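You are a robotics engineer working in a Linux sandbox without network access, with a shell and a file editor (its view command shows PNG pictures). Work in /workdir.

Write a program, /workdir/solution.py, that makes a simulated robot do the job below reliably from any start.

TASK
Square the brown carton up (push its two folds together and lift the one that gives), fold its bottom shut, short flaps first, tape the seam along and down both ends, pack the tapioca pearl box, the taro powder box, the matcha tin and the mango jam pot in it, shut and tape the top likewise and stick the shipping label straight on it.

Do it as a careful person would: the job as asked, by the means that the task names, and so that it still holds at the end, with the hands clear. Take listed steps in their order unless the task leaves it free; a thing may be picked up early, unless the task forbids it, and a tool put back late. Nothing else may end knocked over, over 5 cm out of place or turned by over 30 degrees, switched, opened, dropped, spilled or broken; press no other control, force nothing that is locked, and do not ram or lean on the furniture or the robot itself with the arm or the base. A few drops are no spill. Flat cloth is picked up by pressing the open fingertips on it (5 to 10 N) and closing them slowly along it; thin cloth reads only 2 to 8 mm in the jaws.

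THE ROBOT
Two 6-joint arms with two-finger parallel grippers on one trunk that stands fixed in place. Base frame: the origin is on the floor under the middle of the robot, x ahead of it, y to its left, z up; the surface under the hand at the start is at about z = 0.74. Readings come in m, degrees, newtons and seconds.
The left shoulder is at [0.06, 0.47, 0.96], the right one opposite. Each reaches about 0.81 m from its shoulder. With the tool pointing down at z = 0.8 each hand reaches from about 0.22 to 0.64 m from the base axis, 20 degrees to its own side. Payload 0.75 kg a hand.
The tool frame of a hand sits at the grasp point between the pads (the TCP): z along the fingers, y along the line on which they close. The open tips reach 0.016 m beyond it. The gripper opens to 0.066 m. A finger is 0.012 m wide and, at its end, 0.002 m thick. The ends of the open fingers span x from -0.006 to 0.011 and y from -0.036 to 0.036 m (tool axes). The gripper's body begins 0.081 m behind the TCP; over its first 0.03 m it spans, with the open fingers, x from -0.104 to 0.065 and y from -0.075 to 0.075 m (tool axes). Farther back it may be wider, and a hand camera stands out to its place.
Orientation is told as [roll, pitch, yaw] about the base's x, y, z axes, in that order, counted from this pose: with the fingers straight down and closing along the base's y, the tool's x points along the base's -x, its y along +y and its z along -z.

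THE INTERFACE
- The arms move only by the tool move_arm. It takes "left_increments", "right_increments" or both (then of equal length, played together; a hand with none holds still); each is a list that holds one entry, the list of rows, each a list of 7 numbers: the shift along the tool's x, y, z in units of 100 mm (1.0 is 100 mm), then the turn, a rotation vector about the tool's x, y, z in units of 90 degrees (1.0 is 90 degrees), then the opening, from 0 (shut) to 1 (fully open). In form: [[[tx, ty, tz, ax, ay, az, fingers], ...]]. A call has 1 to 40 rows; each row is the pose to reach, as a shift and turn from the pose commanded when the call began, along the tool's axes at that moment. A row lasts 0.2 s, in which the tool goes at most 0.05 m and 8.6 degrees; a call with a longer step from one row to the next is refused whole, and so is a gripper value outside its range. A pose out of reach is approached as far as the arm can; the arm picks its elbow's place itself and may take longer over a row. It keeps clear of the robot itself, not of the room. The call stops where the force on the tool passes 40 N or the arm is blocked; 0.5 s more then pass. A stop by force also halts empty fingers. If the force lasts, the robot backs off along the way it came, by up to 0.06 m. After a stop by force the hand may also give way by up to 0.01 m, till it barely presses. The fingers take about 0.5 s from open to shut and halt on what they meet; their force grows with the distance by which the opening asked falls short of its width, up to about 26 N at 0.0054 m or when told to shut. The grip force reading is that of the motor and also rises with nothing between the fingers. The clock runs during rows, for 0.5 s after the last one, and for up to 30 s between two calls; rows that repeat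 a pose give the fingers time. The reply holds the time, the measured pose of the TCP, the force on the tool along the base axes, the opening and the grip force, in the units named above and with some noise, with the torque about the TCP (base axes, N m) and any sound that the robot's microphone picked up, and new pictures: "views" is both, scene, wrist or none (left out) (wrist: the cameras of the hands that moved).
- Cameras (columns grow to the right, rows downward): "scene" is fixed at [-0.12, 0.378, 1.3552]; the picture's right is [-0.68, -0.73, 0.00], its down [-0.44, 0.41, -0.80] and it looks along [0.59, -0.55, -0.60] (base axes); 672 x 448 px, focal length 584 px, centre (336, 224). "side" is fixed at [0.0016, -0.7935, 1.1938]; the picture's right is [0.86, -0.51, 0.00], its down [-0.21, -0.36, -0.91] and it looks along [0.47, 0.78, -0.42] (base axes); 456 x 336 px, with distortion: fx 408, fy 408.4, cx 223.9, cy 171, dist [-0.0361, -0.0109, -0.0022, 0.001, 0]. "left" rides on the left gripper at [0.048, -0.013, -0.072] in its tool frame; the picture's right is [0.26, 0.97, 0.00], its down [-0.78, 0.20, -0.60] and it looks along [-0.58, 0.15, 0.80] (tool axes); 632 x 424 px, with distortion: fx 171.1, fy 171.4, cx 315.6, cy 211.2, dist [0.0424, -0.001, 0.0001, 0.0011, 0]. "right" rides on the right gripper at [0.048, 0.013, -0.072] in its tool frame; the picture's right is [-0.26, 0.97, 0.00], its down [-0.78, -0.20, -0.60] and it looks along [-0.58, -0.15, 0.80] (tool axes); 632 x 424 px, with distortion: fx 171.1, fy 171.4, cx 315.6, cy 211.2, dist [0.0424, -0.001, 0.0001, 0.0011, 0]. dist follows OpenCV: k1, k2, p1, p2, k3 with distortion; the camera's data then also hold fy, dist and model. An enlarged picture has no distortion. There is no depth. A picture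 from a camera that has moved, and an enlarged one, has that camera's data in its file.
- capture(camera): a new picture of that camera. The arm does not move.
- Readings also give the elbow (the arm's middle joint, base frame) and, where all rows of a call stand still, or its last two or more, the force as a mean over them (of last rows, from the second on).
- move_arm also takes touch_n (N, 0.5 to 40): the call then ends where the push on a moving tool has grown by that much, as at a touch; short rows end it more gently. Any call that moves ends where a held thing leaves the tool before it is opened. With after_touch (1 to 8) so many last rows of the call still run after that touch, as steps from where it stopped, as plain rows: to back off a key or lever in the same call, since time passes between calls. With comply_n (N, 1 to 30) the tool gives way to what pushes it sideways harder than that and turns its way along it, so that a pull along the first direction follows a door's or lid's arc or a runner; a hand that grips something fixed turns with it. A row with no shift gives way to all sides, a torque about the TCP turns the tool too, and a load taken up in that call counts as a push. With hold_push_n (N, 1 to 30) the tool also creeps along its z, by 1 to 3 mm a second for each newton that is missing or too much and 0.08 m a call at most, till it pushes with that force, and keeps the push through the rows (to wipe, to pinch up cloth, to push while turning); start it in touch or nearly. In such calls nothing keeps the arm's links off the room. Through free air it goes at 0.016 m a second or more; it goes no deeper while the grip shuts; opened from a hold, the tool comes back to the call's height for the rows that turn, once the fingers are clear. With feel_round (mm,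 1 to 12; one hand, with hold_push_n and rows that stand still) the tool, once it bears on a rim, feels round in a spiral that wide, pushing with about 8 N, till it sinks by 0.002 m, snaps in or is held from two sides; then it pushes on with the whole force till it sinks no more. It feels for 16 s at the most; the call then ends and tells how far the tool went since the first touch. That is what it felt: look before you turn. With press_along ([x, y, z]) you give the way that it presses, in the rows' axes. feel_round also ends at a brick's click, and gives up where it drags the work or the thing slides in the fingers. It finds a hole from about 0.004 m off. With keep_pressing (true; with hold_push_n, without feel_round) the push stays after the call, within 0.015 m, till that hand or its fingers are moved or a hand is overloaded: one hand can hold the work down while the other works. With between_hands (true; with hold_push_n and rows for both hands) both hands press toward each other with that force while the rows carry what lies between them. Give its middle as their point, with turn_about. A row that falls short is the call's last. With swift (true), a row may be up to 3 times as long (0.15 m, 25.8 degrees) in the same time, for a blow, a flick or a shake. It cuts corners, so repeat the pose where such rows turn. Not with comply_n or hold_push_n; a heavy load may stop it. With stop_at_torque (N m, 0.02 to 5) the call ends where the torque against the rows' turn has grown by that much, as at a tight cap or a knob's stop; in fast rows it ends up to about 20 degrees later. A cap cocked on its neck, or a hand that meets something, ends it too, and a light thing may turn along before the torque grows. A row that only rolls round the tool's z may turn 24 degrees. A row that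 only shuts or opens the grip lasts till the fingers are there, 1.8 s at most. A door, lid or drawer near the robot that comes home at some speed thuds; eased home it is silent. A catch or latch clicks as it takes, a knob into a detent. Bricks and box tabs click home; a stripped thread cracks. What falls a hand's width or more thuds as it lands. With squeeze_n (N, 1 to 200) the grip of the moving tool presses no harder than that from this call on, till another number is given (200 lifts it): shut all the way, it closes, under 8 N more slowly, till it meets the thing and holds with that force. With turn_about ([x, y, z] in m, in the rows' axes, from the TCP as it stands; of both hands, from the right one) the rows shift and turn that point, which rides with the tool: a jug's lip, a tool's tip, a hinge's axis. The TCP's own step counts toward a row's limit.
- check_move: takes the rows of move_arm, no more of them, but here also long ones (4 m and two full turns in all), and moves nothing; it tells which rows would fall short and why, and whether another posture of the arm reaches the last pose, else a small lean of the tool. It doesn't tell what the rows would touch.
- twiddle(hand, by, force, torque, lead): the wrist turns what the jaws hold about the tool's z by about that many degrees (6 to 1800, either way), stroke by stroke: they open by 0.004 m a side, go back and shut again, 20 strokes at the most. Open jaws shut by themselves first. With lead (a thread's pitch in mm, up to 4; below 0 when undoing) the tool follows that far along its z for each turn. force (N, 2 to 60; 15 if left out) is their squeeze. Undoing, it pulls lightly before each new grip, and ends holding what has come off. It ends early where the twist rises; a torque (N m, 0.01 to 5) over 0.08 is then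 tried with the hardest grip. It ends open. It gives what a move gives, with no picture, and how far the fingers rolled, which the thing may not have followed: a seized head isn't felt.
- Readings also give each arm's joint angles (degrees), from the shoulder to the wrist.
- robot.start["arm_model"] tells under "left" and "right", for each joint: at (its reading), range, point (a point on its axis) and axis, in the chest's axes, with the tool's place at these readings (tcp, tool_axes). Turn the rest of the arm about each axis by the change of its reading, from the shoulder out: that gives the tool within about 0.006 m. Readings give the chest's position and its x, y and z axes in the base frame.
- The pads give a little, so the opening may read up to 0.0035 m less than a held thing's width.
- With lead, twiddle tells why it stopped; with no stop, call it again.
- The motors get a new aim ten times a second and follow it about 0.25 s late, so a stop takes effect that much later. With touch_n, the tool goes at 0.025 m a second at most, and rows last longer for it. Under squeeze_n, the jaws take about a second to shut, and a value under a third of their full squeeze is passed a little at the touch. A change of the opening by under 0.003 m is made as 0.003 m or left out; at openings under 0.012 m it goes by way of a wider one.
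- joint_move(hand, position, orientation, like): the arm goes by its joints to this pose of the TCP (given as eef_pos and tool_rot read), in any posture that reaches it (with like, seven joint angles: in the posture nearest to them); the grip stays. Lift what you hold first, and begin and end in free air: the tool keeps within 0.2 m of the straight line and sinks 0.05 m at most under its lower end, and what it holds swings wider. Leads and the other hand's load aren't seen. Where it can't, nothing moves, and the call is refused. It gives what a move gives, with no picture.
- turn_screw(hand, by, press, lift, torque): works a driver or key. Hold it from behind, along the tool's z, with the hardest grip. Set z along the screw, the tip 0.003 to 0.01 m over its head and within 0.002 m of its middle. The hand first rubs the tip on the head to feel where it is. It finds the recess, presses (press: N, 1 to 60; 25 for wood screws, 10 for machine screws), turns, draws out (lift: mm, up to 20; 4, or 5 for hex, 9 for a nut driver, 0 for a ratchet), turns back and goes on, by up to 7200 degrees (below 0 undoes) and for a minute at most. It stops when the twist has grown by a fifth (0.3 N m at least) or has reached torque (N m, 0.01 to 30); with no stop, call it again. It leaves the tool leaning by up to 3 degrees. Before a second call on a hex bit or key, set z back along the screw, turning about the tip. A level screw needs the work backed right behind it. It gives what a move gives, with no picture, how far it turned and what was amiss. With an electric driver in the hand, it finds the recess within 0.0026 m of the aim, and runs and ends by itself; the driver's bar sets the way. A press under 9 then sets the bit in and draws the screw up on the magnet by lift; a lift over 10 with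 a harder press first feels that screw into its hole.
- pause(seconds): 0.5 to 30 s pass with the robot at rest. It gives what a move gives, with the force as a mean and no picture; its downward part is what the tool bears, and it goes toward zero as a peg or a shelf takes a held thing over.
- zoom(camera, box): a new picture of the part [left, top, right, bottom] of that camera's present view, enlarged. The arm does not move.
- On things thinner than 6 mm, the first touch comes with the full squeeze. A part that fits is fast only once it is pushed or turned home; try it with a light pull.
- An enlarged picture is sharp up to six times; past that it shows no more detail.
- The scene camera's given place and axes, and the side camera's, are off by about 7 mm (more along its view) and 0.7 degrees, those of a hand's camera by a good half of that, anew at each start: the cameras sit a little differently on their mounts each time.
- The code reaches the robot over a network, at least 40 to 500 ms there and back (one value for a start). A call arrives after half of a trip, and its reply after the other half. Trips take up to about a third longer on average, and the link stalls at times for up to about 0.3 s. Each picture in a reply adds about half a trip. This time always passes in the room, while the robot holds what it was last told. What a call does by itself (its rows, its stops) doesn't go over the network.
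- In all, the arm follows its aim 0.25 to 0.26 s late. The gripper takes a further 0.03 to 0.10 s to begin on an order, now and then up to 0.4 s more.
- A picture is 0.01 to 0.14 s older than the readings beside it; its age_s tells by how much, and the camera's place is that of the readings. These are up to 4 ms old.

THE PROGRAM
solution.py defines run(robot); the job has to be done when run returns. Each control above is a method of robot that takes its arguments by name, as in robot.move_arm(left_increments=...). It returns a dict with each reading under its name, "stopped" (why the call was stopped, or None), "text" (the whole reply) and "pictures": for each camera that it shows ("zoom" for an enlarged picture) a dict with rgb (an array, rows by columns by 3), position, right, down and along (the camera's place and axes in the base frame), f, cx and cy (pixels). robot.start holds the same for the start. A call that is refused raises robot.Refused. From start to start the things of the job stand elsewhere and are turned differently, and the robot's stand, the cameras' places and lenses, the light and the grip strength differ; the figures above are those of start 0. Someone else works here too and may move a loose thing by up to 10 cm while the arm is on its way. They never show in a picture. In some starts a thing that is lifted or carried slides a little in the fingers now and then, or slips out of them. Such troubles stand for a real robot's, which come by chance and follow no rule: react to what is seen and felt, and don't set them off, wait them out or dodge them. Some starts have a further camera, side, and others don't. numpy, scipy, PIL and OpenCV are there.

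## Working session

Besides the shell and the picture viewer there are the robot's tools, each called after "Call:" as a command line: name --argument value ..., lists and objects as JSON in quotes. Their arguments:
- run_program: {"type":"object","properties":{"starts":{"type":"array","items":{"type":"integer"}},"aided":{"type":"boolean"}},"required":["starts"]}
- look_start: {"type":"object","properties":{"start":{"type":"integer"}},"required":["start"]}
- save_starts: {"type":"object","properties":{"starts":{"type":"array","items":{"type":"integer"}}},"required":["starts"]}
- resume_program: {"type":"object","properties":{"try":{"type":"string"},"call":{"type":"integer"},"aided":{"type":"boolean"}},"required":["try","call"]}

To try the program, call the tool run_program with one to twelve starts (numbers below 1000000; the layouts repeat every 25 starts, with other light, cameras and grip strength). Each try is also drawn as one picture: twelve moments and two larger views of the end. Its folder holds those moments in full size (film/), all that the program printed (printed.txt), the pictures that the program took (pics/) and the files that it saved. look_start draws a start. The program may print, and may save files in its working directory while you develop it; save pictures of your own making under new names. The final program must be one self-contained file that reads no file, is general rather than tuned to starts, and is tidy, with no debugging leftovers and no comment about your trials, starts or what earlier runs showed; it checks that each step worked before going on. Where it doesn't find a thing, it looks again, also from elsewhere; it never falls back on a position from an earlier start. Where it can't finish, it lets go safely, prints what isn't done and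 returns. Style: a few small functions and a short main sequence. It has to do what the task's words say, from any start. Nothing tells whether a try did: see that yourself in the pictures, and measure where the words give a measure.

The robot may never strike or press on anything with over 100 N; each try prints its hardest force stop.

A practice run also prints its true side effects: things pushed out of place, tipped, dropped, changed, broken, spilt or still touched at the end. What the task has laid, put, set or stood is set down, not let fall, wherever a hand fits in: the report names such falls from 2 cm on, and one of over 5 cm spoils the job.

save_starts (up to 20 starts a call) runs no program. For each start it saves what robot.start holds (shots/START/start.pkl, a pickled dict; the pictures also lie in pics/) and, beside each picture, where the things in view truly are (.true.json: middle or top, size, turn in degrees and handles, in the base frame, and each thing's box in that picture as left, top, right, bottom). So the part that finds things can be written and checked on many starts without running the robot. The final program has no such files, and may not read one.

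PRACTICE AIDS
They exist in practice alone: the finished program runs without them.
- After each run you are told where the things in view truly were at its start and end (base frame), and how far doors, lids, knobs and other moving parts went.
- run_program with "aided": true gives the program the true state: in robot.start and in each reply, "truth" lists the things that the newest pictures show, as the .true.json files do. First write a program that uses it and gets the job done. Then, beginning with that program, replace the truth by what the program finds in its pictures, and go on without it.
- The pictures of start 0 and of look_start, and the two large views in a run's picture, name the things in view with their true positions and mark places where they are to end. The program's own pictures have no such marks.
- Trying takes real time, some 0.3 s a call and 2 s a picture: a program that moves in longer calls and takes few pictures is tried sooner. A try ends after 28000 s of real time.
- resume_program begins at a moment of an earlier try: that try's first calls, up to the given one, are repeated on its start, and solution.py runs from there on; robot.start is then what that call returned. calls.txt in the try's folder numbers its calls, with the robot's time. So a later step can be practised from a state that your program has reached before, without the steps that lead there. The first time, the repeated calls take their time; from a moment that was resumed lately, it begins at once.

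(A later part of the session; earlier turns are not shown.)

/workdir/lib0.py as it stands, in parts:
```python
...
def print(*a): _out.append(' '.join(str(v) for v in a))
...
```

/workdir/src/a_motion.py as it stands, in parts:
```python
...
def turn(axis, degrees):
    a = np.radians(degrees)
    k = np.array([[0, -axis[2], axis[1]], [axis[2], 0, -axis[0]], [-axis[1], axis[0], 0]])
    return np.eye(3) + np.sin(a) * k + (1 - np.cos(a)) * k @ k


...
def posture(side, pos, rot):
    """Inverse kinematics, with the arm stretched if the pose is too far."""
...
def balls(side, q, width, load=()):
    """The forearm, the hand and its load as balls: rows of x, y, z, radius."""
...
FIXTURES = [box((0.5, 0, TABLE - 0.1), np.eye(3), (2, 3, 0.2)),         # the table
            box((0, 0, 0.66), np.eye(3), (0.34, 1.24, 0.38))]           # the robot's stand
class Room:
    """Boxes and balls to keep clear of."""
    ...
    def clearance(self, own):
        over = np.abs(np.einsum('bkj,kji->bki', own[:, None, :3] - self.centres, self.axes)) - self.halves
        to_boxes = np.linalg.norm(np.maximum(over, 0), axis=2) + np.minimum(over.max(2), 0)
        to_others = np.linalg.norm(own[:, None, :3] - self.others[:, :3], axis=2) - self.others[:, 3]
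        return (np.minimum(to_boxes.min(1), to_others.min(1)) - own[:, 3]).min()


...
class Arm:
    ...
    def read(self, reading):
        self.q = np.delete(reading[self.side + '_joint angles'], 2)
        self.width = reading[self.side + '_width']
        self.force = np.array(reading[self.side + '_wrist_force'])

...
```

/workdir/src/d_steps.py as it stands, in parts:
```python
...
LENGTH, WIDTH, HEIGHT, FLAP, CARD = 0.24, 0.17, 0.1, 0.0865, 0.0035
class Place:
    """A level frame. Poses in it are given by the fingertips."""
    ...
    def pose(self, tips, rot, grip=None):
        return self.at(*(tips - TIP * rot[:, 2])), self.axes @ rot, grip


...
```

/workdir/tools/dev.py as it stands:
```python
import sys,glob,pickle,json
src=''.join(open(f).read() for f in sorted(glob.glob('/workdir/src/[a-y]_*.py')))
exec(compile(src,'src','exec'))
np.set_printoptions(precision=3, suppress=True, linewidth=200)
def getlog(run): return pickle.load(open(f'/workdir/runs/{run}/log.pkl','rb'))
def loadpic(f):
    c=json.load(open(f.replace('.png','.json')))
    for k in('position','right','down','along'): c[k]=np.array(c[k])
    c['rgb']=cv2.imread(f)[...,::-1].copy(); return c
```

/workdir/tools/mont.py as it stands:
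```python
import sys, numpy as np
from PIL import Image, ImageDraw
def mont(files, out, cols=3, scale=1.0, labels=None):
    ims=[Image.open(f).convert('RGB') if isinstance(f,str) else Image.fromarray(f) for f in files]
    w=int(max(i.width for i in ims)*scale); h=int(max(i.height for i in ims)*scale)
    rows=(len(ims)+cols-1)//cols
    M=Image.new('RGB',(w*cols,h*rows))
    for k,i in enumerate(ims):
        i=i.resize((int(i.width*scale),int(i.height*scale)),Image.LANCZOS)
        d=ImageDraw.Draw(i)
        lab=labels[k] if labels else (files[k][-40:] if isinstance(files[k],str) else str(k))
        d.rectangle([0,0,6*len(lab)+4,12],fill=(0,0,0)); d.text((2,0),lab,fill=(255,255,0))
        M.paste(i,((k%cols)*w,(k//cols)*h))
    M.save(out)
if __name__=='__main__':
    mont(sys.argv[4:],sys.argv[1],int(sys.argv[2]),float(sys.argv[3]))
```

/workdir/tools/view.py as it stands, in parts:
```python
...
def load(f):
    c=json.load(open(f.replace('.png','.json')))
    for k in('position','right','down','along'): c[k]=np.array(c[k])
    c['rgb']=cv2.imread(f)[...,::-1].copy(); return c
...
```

View /workdir/start0/pics/000_scene.png

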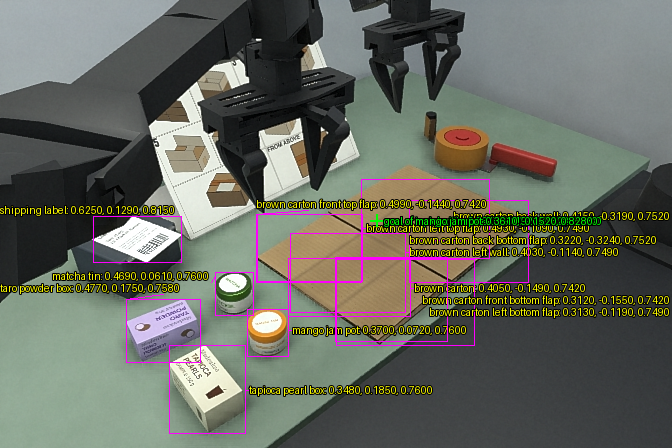

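```bash
cd /workdir
cat runs/058_start9/out.txt; tail -3 runs/058_start9/calls.txt; python3 - <<'E'
exec(open('/workdir/tools/dev.py').read())
L=getlog('058_start9'); print(L[-1]['n'],len(L))
T={}
for e in L:
    for t in e['reply'].get('truth') or []: T[t['name']]=t
for k,t in T.items(): print({a:b for a,b in t.items() if a not in('box',)})
E
ls runs/058_start9/film; cat tmp/lay.py
```

```text
[158] TEXT heard: rip, rip, rip, rip
   top roller [-108.   -5.   12.] slip [-3.  6.  0.] -1 -1 F [ 0.6 -4.2 -2.1] w 0.0218 Na -1.5 q2 81 beta 46 yaw -38.0
   top roller [-132.   -7.    5.] slip [-1.  7.  1.] -1 0 F [ 1.3 -5.9 -4.4] w 0.0218 Na -2.2 q2 74 beta 37 yaw -39.0
   over roller [-142.   -5.   10.] slip [-1.  8.  0.] 0 0 F [ 1.5 -6.7 -6.2] w 0.0218 Na -2.3 q2 68 beta 29 yaw -38.0
   level roller [-136.   -7.  -11.] slip [-1.  7. -0.] -1 -1 F [-3.6  7.4 -3.6] w 0.0218 Na 4.9 q2 73 beta 29 yaw -37.0
[166] TEXT heard: rip
   in roller [-137.   -4.  -25.] slip [ 1. 12.  0.] 0 -6 F [-5.5  9.7 -5.7] w 0.023 Na 7.4 q2 75 beta 34 yaw -37.0
[168] TEXT heard: rip
   down roller [-136.   -2.  -47.] slip [ 1. 12.  1.] 1 -6 F [-4.5  2.9 -2.5] w 0.023 Na 5.2 q2 76 beta 34 yaw -37.0
   down roller [-136.   -3.  -69.] slip [ 0. 11. -0.] 0 -6 F [-4.   3.7 -2. ] w 0.023 Na 4.8 q2 78 beta 34 yaw -38.0
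   ease roller [-151.    2.  -71.] slip [-0. 12.  1.] 1 -7 F [-1.7  6.6 -4.6] w 0.0228 Na 2.7 q2 79 beta 42 yaw -37.0
   tilt48 roller [-158.    0.  -67.] slip [-1. 11.  1.] 1 -6 F [-0.6  7.  -4.9] w 0.0228 Na 2.0 q2 85 beta 54 yaw -37.0
   tilt58 roller [-169.   -1.  -64.] slip [-1. 11.  0.] 0 -6 F [-1.3  6.4 -4.3] w 0.0228 Na 2.8 q2 89 beta 64 yaw -37.0
   tilt68 roller [-178.    1.  -61.] slip [-3. 10.  2.] 1 -6 F [ 0.2  6.2 -3.2] w 0.0226 Na 1.5 q2 93 beta 74 yaw -37.0
   pull roller [-184.   -5.  -81.] slip [-2.  7. -0.] 0 -4 F [-2.8  2.6  2.7] w 0.0224 Na 3.3 q2 96 beta 73 yaw -40.0
   off roller [-205.   -7.  -73.] slip [-2. 10. -1.] -1 -4 F [ 1.3 -5.2 -4.7] w 0.0223 Na -2.0 q2 77 beta 54 yaw -39.0
[186] TEXT heard: snap
     bbf=90.0 fbf=90.3 lbf=90.0 rbf=90.0 rw=89.8 | C [0.401, -0.085, 0.876] 143.0 90
186 400.7 s move_arm
187 401.1 s capture
188 401.6 s zoom
188 188
{'name': 'brown carton', 'centre': [0.401, -0.085, 0.876], 'size': [0.24, 0.101, 0.004], 'yaw': 143.0, 'tilt': 90, 'foot_top_z': [0.826, 0.927]}
{'name': 'tapioca pearl box', 'centre': [0.25, 0.088, 0.76], 'size': [0.095, 0.052, 0.04], 'yaw': -162.0, 'tilt': 0, 'foot_top_z': [0.74, 0.78]}
{'name': 'brown carton inside', 'top': [0.349, -0.154, 0.921], 'size': [0.228, 0.158], 'yaw': 143.0}
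{'name': 'taro powder box', 'centre': [0.399, 0.269, 0.758], 'size': [0.085, 0.05, 0.036], 'yaw': 6.0, 'tilt': 0, 'foot_top_z': [0.74, 0.776]}
{'name': 'matcha tin', 'centre': [0.445, 0.09, 0.76], 'size': [0.054, 0.054, 0.041], 'yaw': -90.0, 'tilt': 0, 'foot_top_z': [0.74, 0.781]}
{'name': 'mango jam pot', 'centre': [0.379, 0.181, 0.76], 'size': [0.054, 0.054, 0.041], 'yaw': -120.0, 'tilt': 0, 'foot_top_z': [0.74, 0.781]}
{'name': 'shipping label', 'centre': [0.555, 0.14, 0.815], 'size': [0.076, 0.114, 0.0], 'yaw': -90.0, 'tilt': 0, 'foot_top_z': [0.814, 0.816]}
{'name': 'brown carton back wall', 'centre': [0.297, -0.224, 0.876], 'moves': 'turns', 'axis': [0.0, 0.0, 1.0], 'pivot': [0.202, -0.15, 0.876], 'now': 90.2, 'shut_open': [90.0, 0.0]}
{'name': 'brown carton right wall', 'centre': [0.251, -0.081, 0.876], 'moves': 'turns', 'axis': [0.0, 0.0, 1.0], 'pivot': [0.304, -0.014, 0.876], 'now': 89.8, 'shut_open': [90.0, 0.0]}
{'name': 'brown carton left wall', 'centre': [0.446, -0.228, 0.876], 'moves': 'turns', 'axis': [0.0, 0.0, 1.0], 'pivot': [0.394, -0.294, 0.876], 'now': 89.8, 'shut_open': [90.0, 0.0]}
{'name': 'brown carton back top flap', 'centre': [0.298, -0.222, 0.783], 'handles': [[0.299, -0.222, 0.748]], 'moves': 'turns', 'axis': [0.8, -0.6, 0.0], 'pivot': [0.298, -0.223, 0.826], 'now': 1.6, 'shut_open': [90.0, 0.0]}
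{'name': 'brown carton back bottom flap', 'centre': [0.323, -0.189, 0.927], 'handles': [[0.312, -0.138, 0.927]], 'moves': 'turns', 'axis': [-0.8, 0.6, 0.0], 'pivot': [0.297, -0.224, 0.927], 'now': 90.0, 'shut_open': [90.0, 0.0]}
{'name': 'brown carton front top flap', 'centre': [0.401, -0.086, 0.783], 'handles': [[0.4, -0.087, 0.748]], 'moves': 'turns', 'axis': [-0.8, 0.6, 0.0], 'pivot': [0.401, -0.085, 0.826], 'now': 1.5, 'shut_open': [90.0, 0.0]}
{'name': 'brown carton front bottom flap', 'centre': [0.375, -0.12, 0.927], 'handles': [[0.386, -0.171, 0.927]], 'moves': 'turns', 'axis': [0.8, -0.6, 0.0], 'pivot': [0.401, -0.085, 0.927], 'now': 90.3, 'shut_open': [90.0, 0.0]}
{'name': 'brown carton right top flap', 'centre': [0.25, -0.082, 0.787], 'handles': [[0.25, -0.082, 0.752]], 'moves': 'turns', 'axis': [-0.6, -0.8, 0.0], 'pivot': [0.25, -0.082, 0.83], 'now': 0.0, 'shut_open': [90.0, 0.0]}
{'name': 'brown carton left top flap', 'centre': [0.451, -0.223, 0.786], 'handles': [[0.45, -0.223, 0.752]], 'moves': 'turns', 'axis': [0.6, 0.8, 0.0], 'pivot': [0.451, -0.224, 0.83], 'now': 1.1, 'shut_open': [90.0, 0.0]}
{'name': 'brown carton right bottom flap', 'centre': [0.286, -0.107, 0.923], 'handles': [[0.33, -0.106, 0.923]], 'moves': 'turns', 'axis': [0.6, 0.8, 0.0], 'pivot': [0.252, -0.081, 0.923], 'now': 90.0, 'shut_open': [90.0, 0.0]}
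{'name': 'red tape gun', 'centre': [0.151, -0.109, 1.149], 'size': [0.307, 0.125, 0.058], 'yaw': -39.0, 'tilt': 89, 'foot_top_z': [0.987, 1.31], 'handles': [[0.098, -0.067, 1.215]]}
{'name': 'leaflet', 'centre': [0.769, -0.24, 0.873], 'size': [0.42, 0.193, 0.265], 'yaw': -90.0, 'tilt': 0, 'foot_top_z': [0.74, 1.005]}
{'name': 'brown carton left bottom flap', 'centre': [0.412, -0.201, 0.923], 'handles': [[0.368, -0.202, 0.923]], 'moves': 'turns', 'axis': [-0.6, -0.8, 0.0], 'pivot': [0.446, -0.228, 0.923], 'now': 90.0, 'shut_open': [90.0, 0.0]}
00_347s.png
01_347s.png
02_359s.png
03_359s.png
04_359s.png
05_378s.png
06_378s.png
07_398s.png
08_398s.png
09_398s.png
10_402s.png
11_402s.png
import json,glob,numpy as np,cv2
S=380; W=320; H=420
def px(p): return (int((p[0]-.05)*S),int((.45-p[1])*S*.9/ .9))
ims=[]
for s in range(25):
    T={}
    for k in (s,s+25):
        for f in glob.glob(f'/workdir/shots/{k}/pics/*.true.json'):
            for t in json.load(open(f))['things']:
                if k==s or 'gun' in t['name']: T[t['name']]=t
    im=np.full((H,W,3),255,np.uint8)
    for x in np.arange(.1,.9,.1): cv2.line(im,px((x,.45)),px((x,-.7)),(230,230,230))
    for y in np.arange(-.6,.5,.1): cv2.line(im,px((0,y)),px((.9,y)),(230,230,230) if abs(y)>.01 else (170,170,170))
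    def rect(c,yaw,x0,x1,y0,y1,col,th=1):
        a=np.radians(yaw); u=np.array([np.cos(a),np.sin(a)]); v=np.array([-u[1],u[0]])
        cv2.polylines(im,[np.array([px(np.array(c[:2])+i*u+j*v) for i,j in((x0,y0),(x1,y0),(x1,y1),(x0,y1))])],True,col,th)
    for n,t in T.items():
        if n=='brown carton': rect(t['centre'],t['yaw'],-.12,.29,-.1365,.1365,(40,90,160),2)
        elif 'size' in t and 'centre' in t:
            a,b=t['size'][:2]; rect(t['centre'],t['yaw'],-a/2,a/2,-b/2,b/2,(0,0,255) if 'gun' in n else (0,0,0) if 'label' in n else (0,150,0),2)
    rect((.39,-.14),-20,-.1235,.1235,-.0885,.0885,(255,100,0))
    cv2.putText(im,str(s),(5,20),0,.7,(0,0,0),2); ims.append(im)
cv2.imwrite('/workdir/tmp/m2.png',cv2.resize(np.vstack([np.hstack((ims+ims[:3])[i*7:i*7+7]) for i in range(4)]),None,fx=.7,fy=.7,interpolation=cv2.INTER_AREA))
```

View /workdir/runs/058_start9/pics/225_side.png

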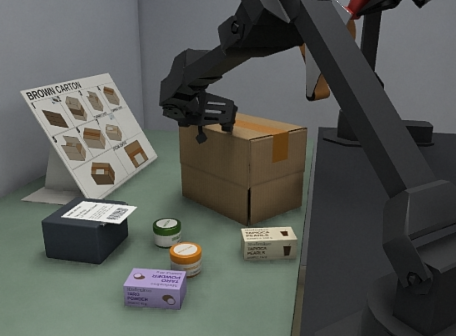

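```bash
cd /workdir && python3 -c "
import cv2
a=cv2.imread('runs/058_start9/film/11_402s.png'); print(a.shape)
b=cv2.imread('runs/058_start9/pics/222_right.png'); c=cv2.imread('runs/058_start9/pics/195_right.png')
import numpy as np
h=424
r=lambda im:cv2.resize(im,None,fx=h/im.shape[0],fy=h/im.shape[0])
cv2.imwrite('tmp/m1.png',np.hstack([r(a),r(b)]))"
```

```text
(400, 640, 3)
```

View /workdir/tmp/m1.png

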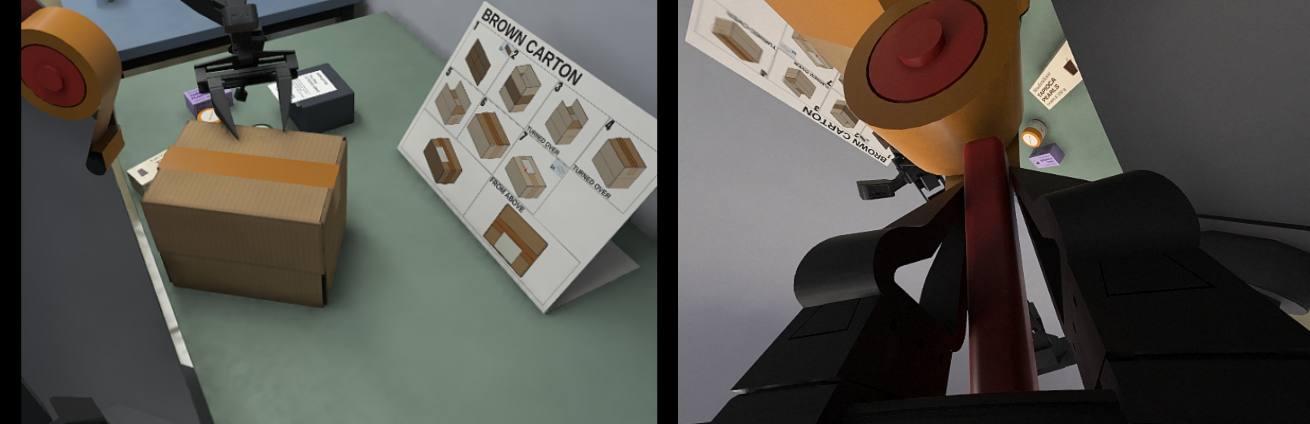

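```bash
cd /workdir && cat > tmp/lay.py <<'E'
import json,glob,numpy as np,cv2,pickle
S=380; W=300; H=420
def px(p): return (int((p[0]-.05)*S),int((.45-p[1])*S))
ims=[]; ALL={}
for s in range(25):
    T={}
    for k in (s,s+25):
        for f in glob.glob(f'/workdir/shots/{k}/pics/*.true.json'):
            for t in json.load(open(f))['things']:
                if k==s or t['name'] not in T: T[t['name']]=t
    ALL[s]=T
    im=np.full((H,W,3),255,np.uint8)
    for x in np.arange(.1,.9,.1): cv2.line(im,px((x,.45)),px((x,-.7)),(230,230,230))
    for y in np.arange(-.6,.5,.1): cv2.line(im,px((0,y)),px((.9,y)),(230,230,230) if abs(y)>.01 else (170,170,170))
    def rect(c,yaw,x0,x1,y0,y1,col,th=1):
        a=np.radians(yaw); u=np.array([np.cos(a),np.sin(a)]); v=np.array([-u[1],u[0]])
        cv2.polylines(im,[np.array([px(np.array(c[:2])+i*u+j*v) for i,j in((x0,y0),(x1,y0),(x1,y1),(x0,y1))])],True,col,th)
    for n,t in T.items():
        if n=='brown carton': rect(t['centre'],t['yaw'],-.12,.29,-.1365,.1365,(40,90,160),2)
        elif 'size' in t and 'centre' in t:
            a,b=t['size'][:2]; rect(t['centre'],t['yaw'],-a/2,a/2,-b/2,b/2,(0,0,255) if 'gun' in n else (0,0,0) if 'label' in n else (0,150,0),2)
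    rect((.35,-.15),-35,-.1235,.1235,-.0885,.0885,(255,100,0))
    rect((.35,-.085),-60,-.1235,.1235,-.0885,.0885,(255,0,255))
    cv2.putText(im,str(s),(5,20),0,.7,(0,0,0),2); ims.append(im)
pickle.dump(ALL,open('/workdir/tmp/layouts.pkl','wb'))
cv2.imwrite('/workdir/tmp/m2.png',cv2.resize(np.vstack([np.hstack((ims+ims[:3])[i*7:i*7+7]) for i in range(4)]),None,fx=.66,fy=.66,interpolation=cv2.INTER_AREA))
E
python3 tmp/lay.py
```

```text
(no output)
```

View /workdir/tmp/m2.png

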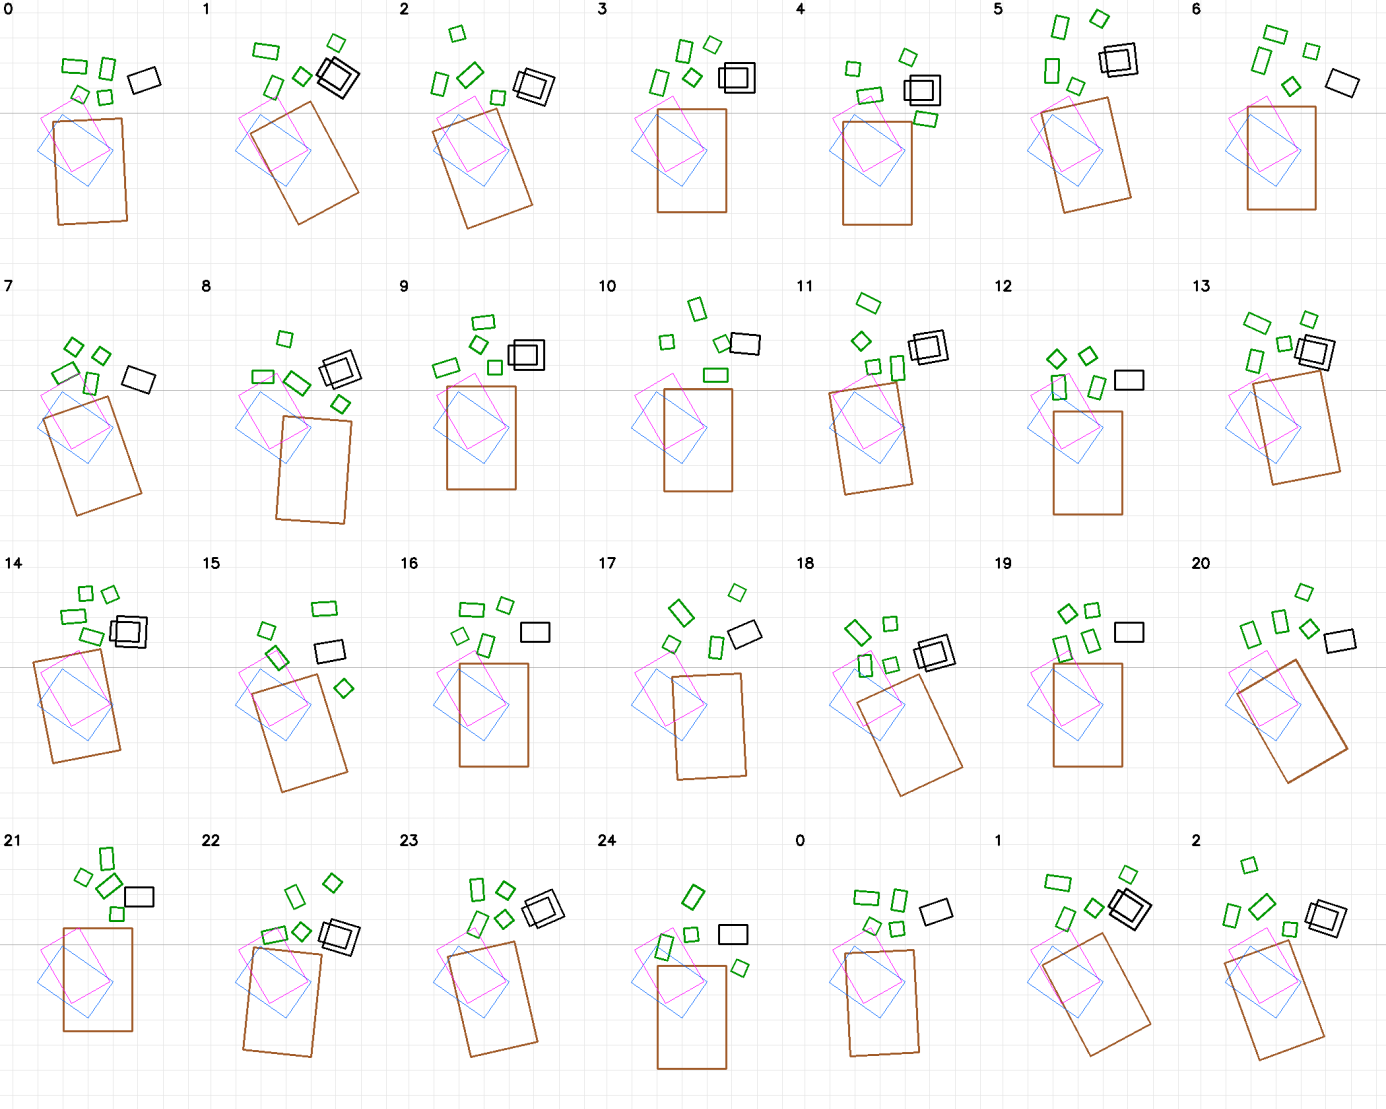

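```bash
cd /workdir && cat exp/e9.py; for r in 022 026 027 028; do echo == $r; cut -c1-170 runs/${r}_start9/out.txt | head -40; done; python3 tools/mont.py tmp/m1.png 4 .55 runs/027_start9/film/0[0-9]*.png runs/027_start9/film/1*.png
```

```text
def main(rig):
    resume(rig,'022_start9',34); L,R=rig.left,rig.right
    c,u,v=carton()
    d=.06*u-.0*v
    rig.move({L:[(L.aim[0]+d,None,None)],R:[(R.aim[0]+d,None,None)]},step=.008); snap(rig); angles('slid'); show(rig,'',L,R)
    p0=R.aim[0]-.15*np.sin(np.radians(105))*Z+.17*(1-np.cos(np.radians(105)))*u
    def arc(a,b):
        n=int(abs(b-a)/5)+1
        rig.move({R:[(p0+(.15*np.sin(t)+(.0 if t<1.9 else .03*(t-1.9)))*Z-.17*(1-np.cos(t))*u,None,None) for t in np.radians(np.linspace(a,b,n+1)[1:])]})
        snap(rig); angles(f'{b}')
    arc(105,142); show(rig,'',L,R); arc(142,75)
    L.push=0*Z; rig.move({L:[(L.aim[0]+.01*Z,None,None),(L.aim[0]-.01*v+.14*Z,None,None)],R:[(R.aim[0]+.02*u,None,None),(R.aim[0]+.04*u+.06*Z,None,None)]})
    snap(rig); angles('free')
    c,u,v=carton(); m=c+.0885*Z
    P={}
    for a,s in((L,-1),(R,1)):
        R0=tool(heading(-s*u),60); R1=tool(heading(-s*u),90); R2=turn(-u,90)@R1
        t=lambda g,z,Rm:(tip(m+s*u*g+z*Z,Rm),Rm)
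        P[a]=[t(.17,.1,R0),t(.15,0,R0),t(.126,0,R0),t(.126,.11,R0),t(.123,.11,R1),t(.123,.11,turn(-u,45)@R1),t(.123,.11,R2),t(.123,.05,R2),t(.16,.05,R2),t(.17,.22,R2)]
    rig.go(L,L.aim[0]-.15*u+.1*Z,grip=1)
    for a in(R,L): rig.swing(a,*P[a][0],best(a.side,P[a]))
    go=lambda i,j,**k:rig.move({a:[(*p,None) for p in P[a][i:j]] for a in P},**k)
    go(1,2); go(2,3,step=.008); L.push=6*u; R.push=-6*u; go(2,3); show(rig,'clamp',L,R); snap(rig); angles()
    go(3,5,step=.015); snap(rig); angles(); go(5,7,step=.02); snap(rig); angles(); show(rig,'rolled',L,R)
    go(7,8,step=.008); show(rig,'down',L,R); snap(rig); angles(); L.push=0*u; R.push=0*u; go(8,10); snap(rig); angles(); log(TRUTH['brown carton'],TRUTH['inside'])
== 022
[11] pre l [ 0.312 -0.092  0.76 ] err [ 0 -1  1] [-0.1 -0.1 -0. ] F [-0.3  4.4  2.3] w 0.0 q [ 77  59  64 -54  50  30]
[13] pin l [ 0.314 -0.092  0.754] err [-2 -1 -3] [ 0.3  0.1 -0.6] F [-3.4  7.4 19.9] w 0.0 q [ 77  59  64 -54  50  29]
     bbf=0.0 btf=0.0 bw=178.0 fbf=-0.1 ftf=0.1 lbf=0.0 ltf=0.0 lw=2.0 rbf=-0.0 rtf=-0.0 rw=2.0 | C [0.459, -0.086, 0.742] -87.0 0
[18] in r [ 0.442 -0.381  0.756] err [-2  1 -3] [ 0.3  0.8 -1.9] F [ 2.  -9.5  0.7] w 0.066 q [   6   31  112   23   40 -104]
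     bbf=0.0 btf=0.0 bw=178.0 fbf=-0.1 ftf=0.1 lbf=0.0 ltf=0.0 lw=2.0 rbf=-0.0 rtf=-0.0 rw=2.0 | C [0.459, -0.085, 0.742] -87.0 0
[20] up10 l [ 0.314 -0.092  0.754] err [-1 -2 -3] [ 0.3  0.  -0.3] F [-3.7  7.3 19.9] w 0.0 q [ 77  60  63 -54  50  29]
[20] up10 r [ 0.442 -0.377  0.789] err [-2  3  1] [ 0.6  0.8 -1.3] F [ 3.  -7.2 -2.9] w 0.066 q [   6   26  111   21   45 -102]
     bbf=0.0 btf=0.0 bw=166.7 fbf=0.1 ftf=0.1 lbf=0.0 ltf=0.0 lw=13.3 rbf=-0.0 rtf=-0.0 rw=2.0 | C [0.459, -0.085, 0.742] -87.0 0
[22] up20 l [ 0.314 -0.092  0.754] err [-1 -2 -3] [ 0.3  0.  -0.3] F [-2.2  5.2 19.1] w 0.0 q [ 77  60  63 -54  50  29]
[22] up20 r [ 0.444 -0.367  0.818] err [0 6 2] [ 0.5 -0.  -0.8] F [ 0.1 -8.1 -1.7] w 0.066 q [  8  22 110  19  48 -98]
     bbf=0.0 btf=0.0 bw=156.0 fbf=-0.1 ftf=0.1 lbf=0.0 ltf=0.0 lw=24.0 rbf=-0.0 rtf=-0.0 rw=2.0 | C [0.46, -0.084, 0.742] -87.0 0
[24] up30 l [ 0.314 -0.092  0.754] err [-1 -1 -3] [ 0.3 -0.  -0.2] F [-2.1  6.1 18.5] w 0.0 q [ 77  60  63 -54  50  29]
[24] up30 r [ 0.444 -0.354  0.842] err [1 6 4] [ 0.4 -0.1 -0.5] F [ 1.6 -6.7 -1.5] w 0.066 q [ 10  19 109  18  51 -95]
     bbf=0.0 btf=0.0 bw=146.6 fbf=-0.1 ftf=0.1 lbf=0.0 ltf=0.0 lw=33.4 rbf=-0.0 rtf=-0.0 rw=33.4 | C [0.46, -0.084, 0.742] -87.0 0
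[26] up45 l [ 0.314 -0.092  0.754] err [-1 -1 -3] [ 0.3 -0.  -0.2] F [-2.2  5.2 19.1] w 0.0 q [ 77  60  63 -54  50  29]
[26] up45 r [ 0.443 -0.334  0.868] err [ 2 -1  3] [ 0.1 -0.2 -0.8] F [-0.4 -5.3  0.1] w 0.066 q [ 13  17 107  17  55 -90]
     bbf=0.0 btf=0.0 bw=135.8 fbf=-0.1 ftf=0.1 lbf=0.0 ltf=0.0 lw=44.2 rbf=-0.0 rtf=-0.0 rw=44.2 | C [0.46, -0.084, 0.742] -86.0 0
[28] up60 l [ 0.315 -0.092  0.754] err [-1 -2 -2] [ 0.2 -0.  -0.2] F [-1.5  3.5 18.1] w 0.0 q [ 77  60  63 -54  50  29]
[28] up60 r [ 0.443 -0.303  0.892] err [ 3 -6  4] [-0.3 -0.4 -0.5] F [-2.  -4.3  1. ] w 0.0658 q [ 17  16 103  15  58 -84]
     bbf=0.0 btf=0.0 bw=122.4 fbf=-0.1 ftf=0.1 lbf=0.0 ltf=0.0 lw=57.6 rbf=0.1 rtf=-0.0 rw=57.6 | C [0.46, -0.084, 0.742] -86.0 0
[30] up75 l [ 0.315 -0.092  0.754] err [-1 -2 -2] [ 0.2 -0.  -0.2] F [-1.6  4.9 18.8] w 0.0 q [ 77  60  63 -54  50  29]
[30] up75 r [ 0.442 -0.264  0.905] err [ 4 -8  2] [-0.3 -0.6 -0.6] F [-2.6 -4.5  2.8] w 0.066 q [ 23  16  99  14  60 -77]
     bbf=0.0 btf=0.0 bw=107.5 fbf=-0.1 ftf=0.1 lbf=0.0 ltf=0.0 lw=72.5 rbf=0.9 rtf=-0.0 rw=72.5 | C [0.46, -0.083, 0.742] -86.0 0
[32] up90 l [ 0.314 -0.092  0.753] err [-1 -2 -3] [ 0.3 -0.1 -0.3] F [-2.5  4.8 18.8] w 0.0 q [ 77  60  63 -54  50  29]
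[32] up90 r [ 0.439 -0.215  0.913] err [ 4 -2  4] [-0.  -0.6  0.3] F [-4.7 -3.5  4.5] w 0.0658 q [ 29  19  94  14  61 -71]
     bbf=0.0 btf=0.0 bw=90.1 fbf=-0.1 ftf=0.1 lbf=0.0 ltf=0.0 lw=89.9 rbf=1.0 rtf=-0.0 rw=89.9 | C [0.46, -0.083, 0.742] -86.0 0
[34] up105 l [ 0.314 -0.092  0.753] err [-1 -2 -3] [ 0.3 -0.1 -0.3] F [-2.7  3.8 18.5] w 0.0 q [ 77  60  63 -54  50  29]
[34] up105 r [ 0.436 -0.172  0.904] err [ 3 -3  0] [-0.5 -0.1  0.2] F [-3.8 -3.2  0.5] w 0.066 q [ 34  23  88  13  61 -65]
     bbf=0.0 btf=0.0 bw=73.8 fbf=-0.1 ftf=0.1 lbf=0.0 ltf=0.0 lw=106.2 rbf=1.1 rtf=-0.0 rw=106.2 | C [0.46, -0.083, 0.742] -86.0 0
     bbf=0.0 btf=0.0 bw=102.0 fbf=-0.1 ftf=0.1 lbf=0.0 ltf=0.0 lw=78.0 rbf=1.1 rtf=-0.0 rw=78.0 | C [0.46, -0.084, 0.742] -86.0 0
     bbf=0.0 btf=0.0 bw=102.2 fbf=-0.1 ftf=0.1 lbf=0.0 ltf=0.0 lw=77.8 rbf=1.1 rtf=-0.0 rw=77.8 | C [0.46, -0.084, 0.742] -86.0 0
== 026
    free bbf=-1.2 btf=-1.1 bw=98.3 fbf=-0.0 ftf=0.1 lbf=0.0 ltf=0.0 lw=81.8 rbf=0.4 rtf=-0.0 rw=81.8 | C [0.457, -0.094, 0.742] -90.0 0
plan right [-67. -24.] min [ 31.   3.  71.  50. -83. -62.] max [ 82.  28. 141. 199. -25.  78.] step 25.0
plan right [ 37. -67.] min [  31.    3.   71. -130.   25.  -62.] max [ 82.  28. 141.  19.  83.  78.] step 25.0
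[56] pinch r [ 0.347 -0.116  0.912] err [ 0  2 -2] [-0.1  0.1  0.2] F [ 0.3 -2.2  2.2] w 0.0 q [  70   28  132 -132   77   76]
     bbf=-1.1 btf=-1.1 bw=86.3 fbf=0.1 ftf=0.1 lbf=0.0 ltf=0.0 lw=93.7 rbf=1.5 rtf=-0.0 rw=93.7 | C [0.474, -0.039, 0.742] -111.0 0
    2 bbf=-1.1 btf=-1.1 bw=97.0 fbf=0.1 ftf=0.1 lbf=0.0 ltf=0.0 lw=83.0 rbf=1.5 rtf=-0.0 rw=83.0 | C [0.474, -0.039, 0.742] -111.0 0
    3 bbf=-1.1 btf=-1.1 bw=97.4 fbf=0.1 ftf=0.1 lbf=0.0 ltf=0.0 lw=82.6 rbf=1.5 rtf=-0.0 rw=82.6 | C [0.474, -0.039, 0.742] -111.0 0
    4 bbf=-1.1 btf=-1.1 bw=97.4 fbf=0.1 ftf=0.1 lbf=0.0 ltf=1.3 lw=82.6 rbf=1.5 rtf=-0.0 rw=82.6 | C [0.474, -0.039, 0.742] -111.0 0
    5 bbf=-1.1 btf=-1.1 bw=97.4 fbf=0.1 ftf=0.1 lbf=0.0 ltf=1.3 lw=82.6 rbf=1.5 rtf=-0.0 rw=82.6 | C [0.474, -0.039, 0.742] -111.0 0
    6 bbf=-1.1 btf=-1.1 bw=97.4 fbf=0.1 ftf=0.1 lbf=0.0 ltf=1.3 lw=82.6 rbf=1.5 rtf=-0.0 rw=82.6 | C [0.474, -0.039, 0.742] -111.0 0
    7 bbf=-1.1 btf=-1.1 bw=97.4 fbf=0.1 ftf=0.1 lbf=0.0 ltf=1.3 lw=82.6 rbf=1.5 rtf=-0.0 rw=82.6 | C [0.474, -0.039, 0.742] -111.0 0
[69] down r [ 0.397 -0.225  0.984] err [ 0 -1 -2] [-0.1 -0.1 -0.1] F [ 0.9 -0.3  1.8] w 0.0 q [ 45   5 101 -23  64  68]
{'name': 'brown carton inside', 'top': [0.433, -0.022, 0.828], 'size': [0.228, 0.158], 'yaw': -111.0}
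== 027
plan right -5 min [  31.    3.   71. -130.   25. -172.] max [ 82.  28. 141.  19.  83. 180.] step 351.0
plan right 20 min [  31.    3.   71. -130.   25.  -62.] max [ 82.  28. 141.  19.  83.  78.] step 25.0
[54] pre r [ 0.281 -0.145  0.911] err [-1 -1 -3] [-0.4  0.1  0. ] F [0.4 0.3 2.2] w 0.066 q [  82   26  141 -121   84   79]
     bbf=-1.2 btf=-1.1 bw=98.3 fbf=-0.0 ftf=0.1 lbf=0.0 ltf=0.0 lw=81.8 rbf=0.4 rtf=-0.0 rw=81.8 | C [0.457, -0.094, 0.742] -90.0 0
[56] pinch r [ 0.347 -0.117  0.912] err [ 0  1 -2] [-0.5 -0.  -0.1] F [-1.  -1.6  1. ] w 0.0026 q [  70   28  132 -132   77   75]
     bbf=-0.5 btf=-1.1 bw=98.2 fbf=-0.0 ftf=0.1 lbf=0.0 ltf=0.0 lw=81.8 rbf=0.4 rtf=-0.0 rw=81.8 | C [0.456, -0.094, 0.743] -90.0 0
    2 bbf=1.5 btf=-1.1 bw=98.2 fbf=-0.0 ftf=0.1 lbf=0.0 ltf=0.0 lw=81.8 rbf=0.4 rtf=-0.0 rw=81.8 | C [0.45, -0.095, 0.77] -90.0 3
    3 bbf=-12.4 btf=-1.1 bw=100.2 fbf=-0.0 ftf=0.1 lbf=0.0 ltf=0.0 lw=79.8 rbf=0.4 rtf=-0.0 rw=79.8 | C [0.419, -0.092, 0.792] -90.0 25
    4 bbf=-46.5 btf=-1.1 bw=117.9 fbf=-0.0 ftf=0.1 lbf=0.0 ltf=0.0 lw=62.1 rbf=0.4 rtf=0.7 rw=62.1 | C [0.42, -0.084, 0.815] -92.0 36
    5 bbf=-26.1 btf=-1.1 bw=133.7 fbf=-0.0 ftf=0.1 lbf=0.0 ltf=0.0 lw=46.3 rbf=0.4 rtf=1.0 rw=46.3 | C [0.468, -0.052, 0.861] -143.0 63
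    6 bbf=-15.8 btf=-1.1 bw=120.4 fbf=-0.0 ftf=0.1 lbf=0.0 ltf=0.0 lw=59.6 rbf=0.4 rtf=1.0 rw=59.6 | C [0.512, -0.12, 0.872] 165.0 75
    7 bbf=-3.2 btf=-1.1 bw=123.7 fbf=-0.0 ftf=0.1 lbf=0.0 ltf=0.0 lw=56.3 rbf=0.4 rtf=1.0 rw=56.3 | C [0.526, -0.11, 0.876] 165.0 89
[69] down r [ 0.398 -0.224  0.988] err [0 0 1] [ 0.2 -0.3 -0.3] F [-0.9 -0.8  3.8] w 0.0026 q [ 45   5 100 -23  65  68]
{'name': 'brown carton inside', 'top': [0.503, -0.192, 0.923], 'size': [0.228, 0.158], 'yaw': 165.0}
== 028
    0 bbf=1.4 btf=-1.1 bw=98.3 fbf=-0.0 ftf=0.1 lbf=0.0 ltf=0.0 lw=81.7 rbf=0.4 rtf=-0.0 rw=81.7 | C [0.43, -0.096, 0.757] -90.0 3
    1 bbf=1.3 btf=-1.1 bw=98.3 fbf=-0.0 ftf=0.1 lbf=0.0 ltf=0.0 lw=81.7 rbf=0.4 rtf=-0.0 rw=81.7 | C [0.348, -0.109, 0.829] -90.0 32
    4 bbf=-0.7 btf=-1.1 bw=98.3 fbf=-0.0 ftf=0.1 lbf=0.0 ltf=0.0 lw=81.7 rbf=0.4 rtf=-0.0 rw=81.7 | C [0.298, -0.125, 0.872] -90.0 60
    7 bbf=-2.4 btf=-1.1 bw=98.3 fbf=-0.0 ftf=0.1 lbf=0.0 ltf=0.0 lw=81.7 rbf=0.4 rtf=-0.0 rw=81.7 | C [0.288, -0.14, 0.883] -89.0 87
    10 bbf=-2.5 btf=-1.1 bw=98.3 fbf=-0.0 ftf=0.1 lbf=0.0 ltf=0.0 lw=81.7 rbf=0.4 rtf=-0.0 rw=81.7 | C [0.462, -0.07, 0.89] 165.0 87
    11 bbf=-0.2 btf=-1.1 bw=98.3 fbf=-0.0 ftf=0.1 lbf=0.0 ltf=0.0 lw=81.7 rbf=0.4 rtf=-0.0 rw=81.7 | C [0.465, -0.067, 0.876] 165.0 90
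[63] down r [ 0.397 -0.226  0.985] err [-1 -2 -1] [-0.1 -0.1 -0.4] F [-0.1  0.5  2.8] w 0.0026 q [ 45   5 101 -23  65  69]
     bbf=-0.2 btf=-1.1 bw=98.3 fbf=-0.0 ftf=0.1 lbf=0.0 ltf=0.0 lw=81.7 rbf=0.4 rtf=-0.0 rw=81.7 | C [0.465, -0.067, 0.876] 165.0 90
{'name': 'brown carton inside', 'top': [0.442, -0.151, 0.921], 'size': [0.228, 0.158], 'yaw': 165.0}
{'name': 'brown carton right bottom flap', 'centre': [0.313, -0.114, 0.966], 'handles': [[0.325, -0.089, 1.001]], 'moves': 'turns', 'axis': [0.4, 0.92, 0.0], 'pivot': [0.
[ 0.9932 -0.1167  0.    ]
    0 bbf=-0.2 btf=-1.1 bw=98.4 fbf=-0.0 ftf=0.1 lbf=0.0 ltf=0.0 lw=81.6 rbf=0.4 rtf=-0.0 rw=81.6 | C [0.465, -0.067, 0.876] 165.0 90
[66]  l [ 0.303 -0.078  1.004] err [ 0 -1  0] [0.2 0.3 0.3] F [-2.   4.7 -1.2] w 0.0 q [ 74  26  74 -34  49  54]
    10 bbf=-0.1 btf=-1.1 bw=98.4 fbf=-0.0 ftf=0.1 lbf=0.0 ltf=0.0 lw=81.6 rbf=1.4 rtf=-0.0 rw=81.6 | C [0.465, -0.067, 0.876] 165.0 90
[67]  l [ 0.313 -0.08   1.004] err [-2 -1  0] [ 0.1 -0.  -0.4] F [-2.1  6.1 -0.7] w 0.0 q [ 73  27  73 -33  48  52]
    30 bbf=-0.1 btf=-1.1 bw=108.1 fbf=-0.0 ftf=0.1 lbf=0.0 ltf=0.0 lw=71.9 rbf=3.0 rtf=-0.0 rw=71.9 | C [0.49, -0.081, 0.876] 165.0 90
[68]  l [ 0.336 -0.084  0.997] err [-3 -3  1] [ 0.2  0.2 -0.3] F [-2.1  5.1 -1. ] w 0.0 q [ 70  30  70 -31  47  49]
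    0 bbf=-0.1 btf=-1.1 bw=108.2 fbf=-0.0 ftf=0.1 lbf=0.0 ltf=0.0 lw=71.8 rbf=1.4 rtf=-0.0 rw=71.8 | C [0.49, -0.081, 0.876] 165.0 90
[69]  l [ 0.302 -0.076  1.002] err [-1  1 -2] [0.3 0.1 0.1] F [ 1.4 -7.4 -0.2] w 0.0 q [ 74  26  75 -34  48  54]
    60 bbf=-0.1 btf=-1.2 bw=118.9 fbf=-0.0 ftf=0.1 lbf=0.0 ltf=0.0 lw=61.1 rbf=2.9 rtf=-0.0 rw=61.1 | C [0.515, -0.101, 0.876] 165.0 90
[70]  l [ 0.363 -0.086  0.973] err [-2 -1  0] [-0.2  0.3 -0.1] F [-2.6  4.9  1. ] w 0.0 q [ 67  33  69 -31  43  48]
    0 bbf=-0.1 btf=-1.2 bw=119.0 fbf=-0.0 ftf=0.1 lbf=0.0 ltf=0.0 lw=61.0 rbf=1.4 rtf=-0.0 rw=61.0 | C [0.516, -0.101, 0.876] 165.0 90
[71]  l [ 0.304 -0.077  1.002] err [ 0  0 -2] [ 0.1  0.1 -0.1] F [ 1.4 -6.7 -0.1] w 0.0 q [ 74  26  75 -34  48  54]
    90 bbf=-0.1 btf=-1.2 bw=123.0 fbf=-0.0 ftf=0.1 lbf=0.0 ltf=0.0 lw=57.0 rbf=2.0 rtf=-0.0 rw=57.0 | C [0.524, -0.11, 0.876] 165.0 90
[72]  l [ 0.375 -0.086  0.938] err [-2  0 -1] [ 0.2  0.  -0.1] F [-0.3  0.8  1.2] w 0.0 q [ 66  36  70 -33  39  51]
    20 bbf=-0.1 btf=-1.2 bw=123.0 fbf=-0.0 ftf=0.1 lbf=0.0 ltf=0.0 lw=57.0 rbf=1.5 rtf=-0.0 rw=57.0 | C [0.524, -0.11, 0.876] 165.0 90
[74]  l [ 0.327 -0.08   1.001] err [ 0  0 -1] [0.4 0.2 0.1] F [ 3.  -7.  -0.4] w 0.0 q [ 71  28  71 -32  48  50]
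    120 bbf=-0.0 btf=-1.2 bw=123.3 fbf=-0.0 ftf=0.3 lbf=0.0 ltf=0.0 lw=57.0 rbf=1.5 rtf=-0.0 rw=56.7 | C [0.524, -0.111, 0.876] 165.0 90
[75]  l [ 0.369 -0.085  0.903] err [0 0 0] [-0.1  0.1 -0.2] F [-0.4 -0.7  1.7] w 0.0 q [ 67  38  74 -38  35  57]
    40 bbf=-0.0 btf=-1.2 bw=123.3 fbf=-0.0 ftf=0.3 lbf=0.0 ltf=0.0 lw=56.7 rbf=1.5 rtf=-0.0 rw=56.7 | C [0.524, -0.111, 0.876] 165.0 90
[77]  l [ 0.35  -0.081  0.987] err [ 1  1 -4] [0.6 0.4 0.2] F [ 1.7 -6.5 -1.8] w 0.0 q [ 69  31  69 -31  46  48]
```

View /workdir/tmp/m1.png

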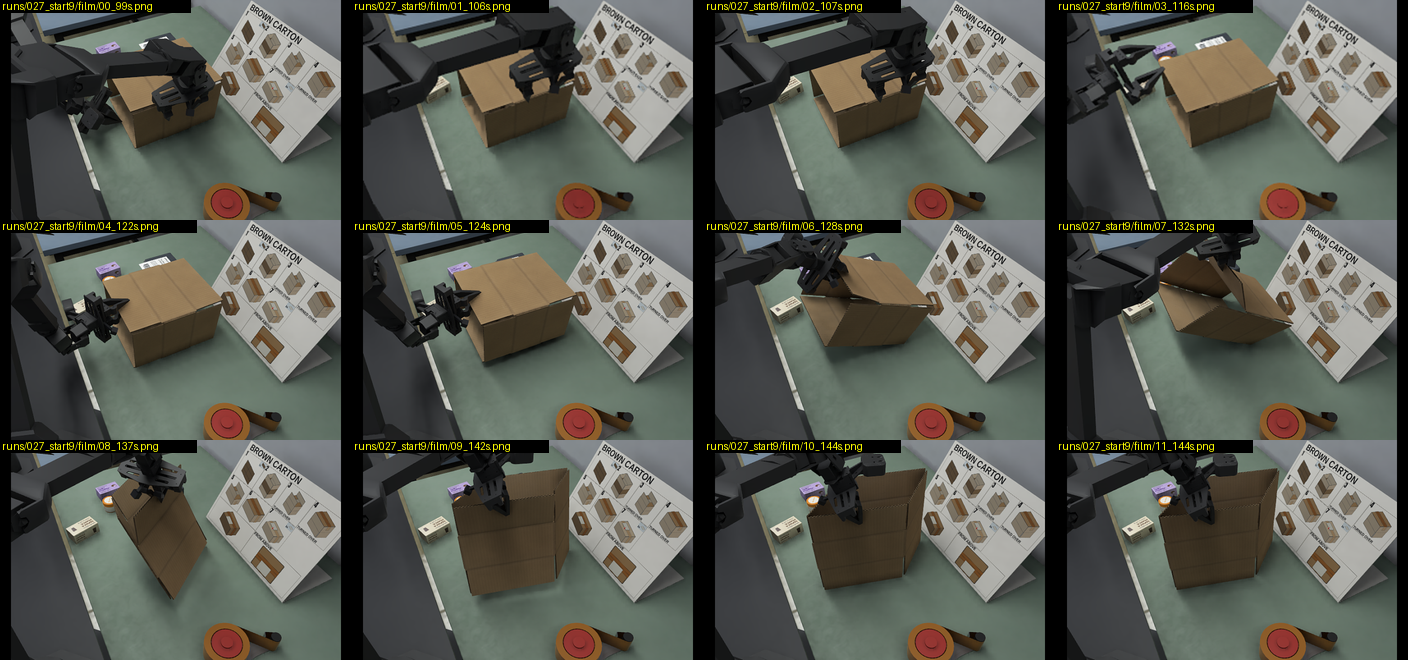

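```bash
cd /workdir
cat > exp/fliplib.py <<'E'
def clamp_poses(place, roll, tilt, gap=0.0):
    """{side: pose} of the hands on the long walls"""
    out={}
    for side in (1,-1):
        inward=-side*Y; d=side*X*np.cos(np.radians(PSI))-Z*np.sin(np.radians(PSI))
        y=np.cross(inward,d)*FLIP[side]; z=turn(np.cross(inward,d),tilt)@inward
        out[side]=place.pose(side*(WIDTH/2+CARD+gap+.005*abs(np.sin(np.radians(tilt))))*Y, turn(Y,roll)@np.column_stack([np.cross(y,z),y,z]),1)
    return out
PSI=60; FLIP={1:1,-1:1}
def flipway(a,b,sense,mid=Place((.38,-.12,.96),-8)):
    mix=lambda p,q,t:Place(p.centre+(q.centre-p.centre)*t,p.yaw+(q.yaw-p.yaw)*t)
    up=Place(a.centre+.06*Z,a.yaw); down=Place(b.centre+.04*Z,b.yaw)
    W=[(a,0,42),(up,0,42)]+[(mix(up,mid,t),0,42-22*t) for t in(.33,.67,1)]
    W+=[(mid,sense*r,20*np.cos(np.radians(r))) for r in range(20,181,20)]
    W+=[(mix(mid,down,t),sense*180,-20-22*t) for t in(.5,1)]+[(b,sense*180,-42)]
    return W
E
cat > tmp/d2.py <<'E'
exec(open('/workdir/tools/dry.py').read()); exec(open('/workdir/exp/fliplib.py').read())
a=Place((.35,-.15,.84),-37); b=Place((.36,-.23,.83),-10)
for sense in(1,-1):
  for f in(1,-1):
    FLIP={1:f,-1:f}
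    for side,name in((1,'left'),(-1,'right')):
        Q=np.array([posture(name,*clamp_poses(*w)[side][:2]) for w in flipway(a,b,sense)])
        far=np.array([[9,9,9,0.]]); tab=[round(1e3*Room(FIXTURES,far).clearance(np.delete(balls(name,q,.066),range(7,13),0))) for q in Q[[0,-1]]]
        print(sense,f,name,round(min(map(margin,Q))),Q.min(0).round(),Q.max(0).round(),np.abs(np.diff(Q,axis=0)).max().round(),tab)
E
python3 tmp/d2.py
```

```text
1 1 left 10 [  38.   28.   65.   58.   15. -155.] [ 58.  51. 103. 125.  67.  75.] 39.0 [99, 73]
1 1 right 27 [  -4.   -6.  123.   54.   43. -119.] [ 21.  23. 151. 108.  87.  77.] 28.0 [52, 73]
1 -1 left 2 [  38.   28.   65.   58.   15. -155.] [ 58.  51. 103. 125.  67. 173.] 328.0 [83, 89]
1 -1 right -5 [  -4.   -6.  123.   54.   43. -180.] [ 21.  23. 151. 108.  87. 156.] 335.0 [12, 89]
-1 1 left 2 [  38.   28.   65.   58.   15. -155.] [ 58.  51. 103. 125.  67. 173.] 328.0 [99, 73]
-1 1 right -5 [  -4.   -6.  123.   54.   43. -180.] [ 21.  23. 151. 108.  87. 156.] 335.0 [52, 73]
-1 -1 left 10 [  38.   28.   65.   58.   15. -155.] [ 58.  51. 103. 125.  67.  52.] 39.0 [83, 89]
-1 -1 right 27 [  -4.   -6.  123.   54.   43. -110.] [ 21.  23. 151. 108.  87.  85.] 28.0 [12, 89]
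```

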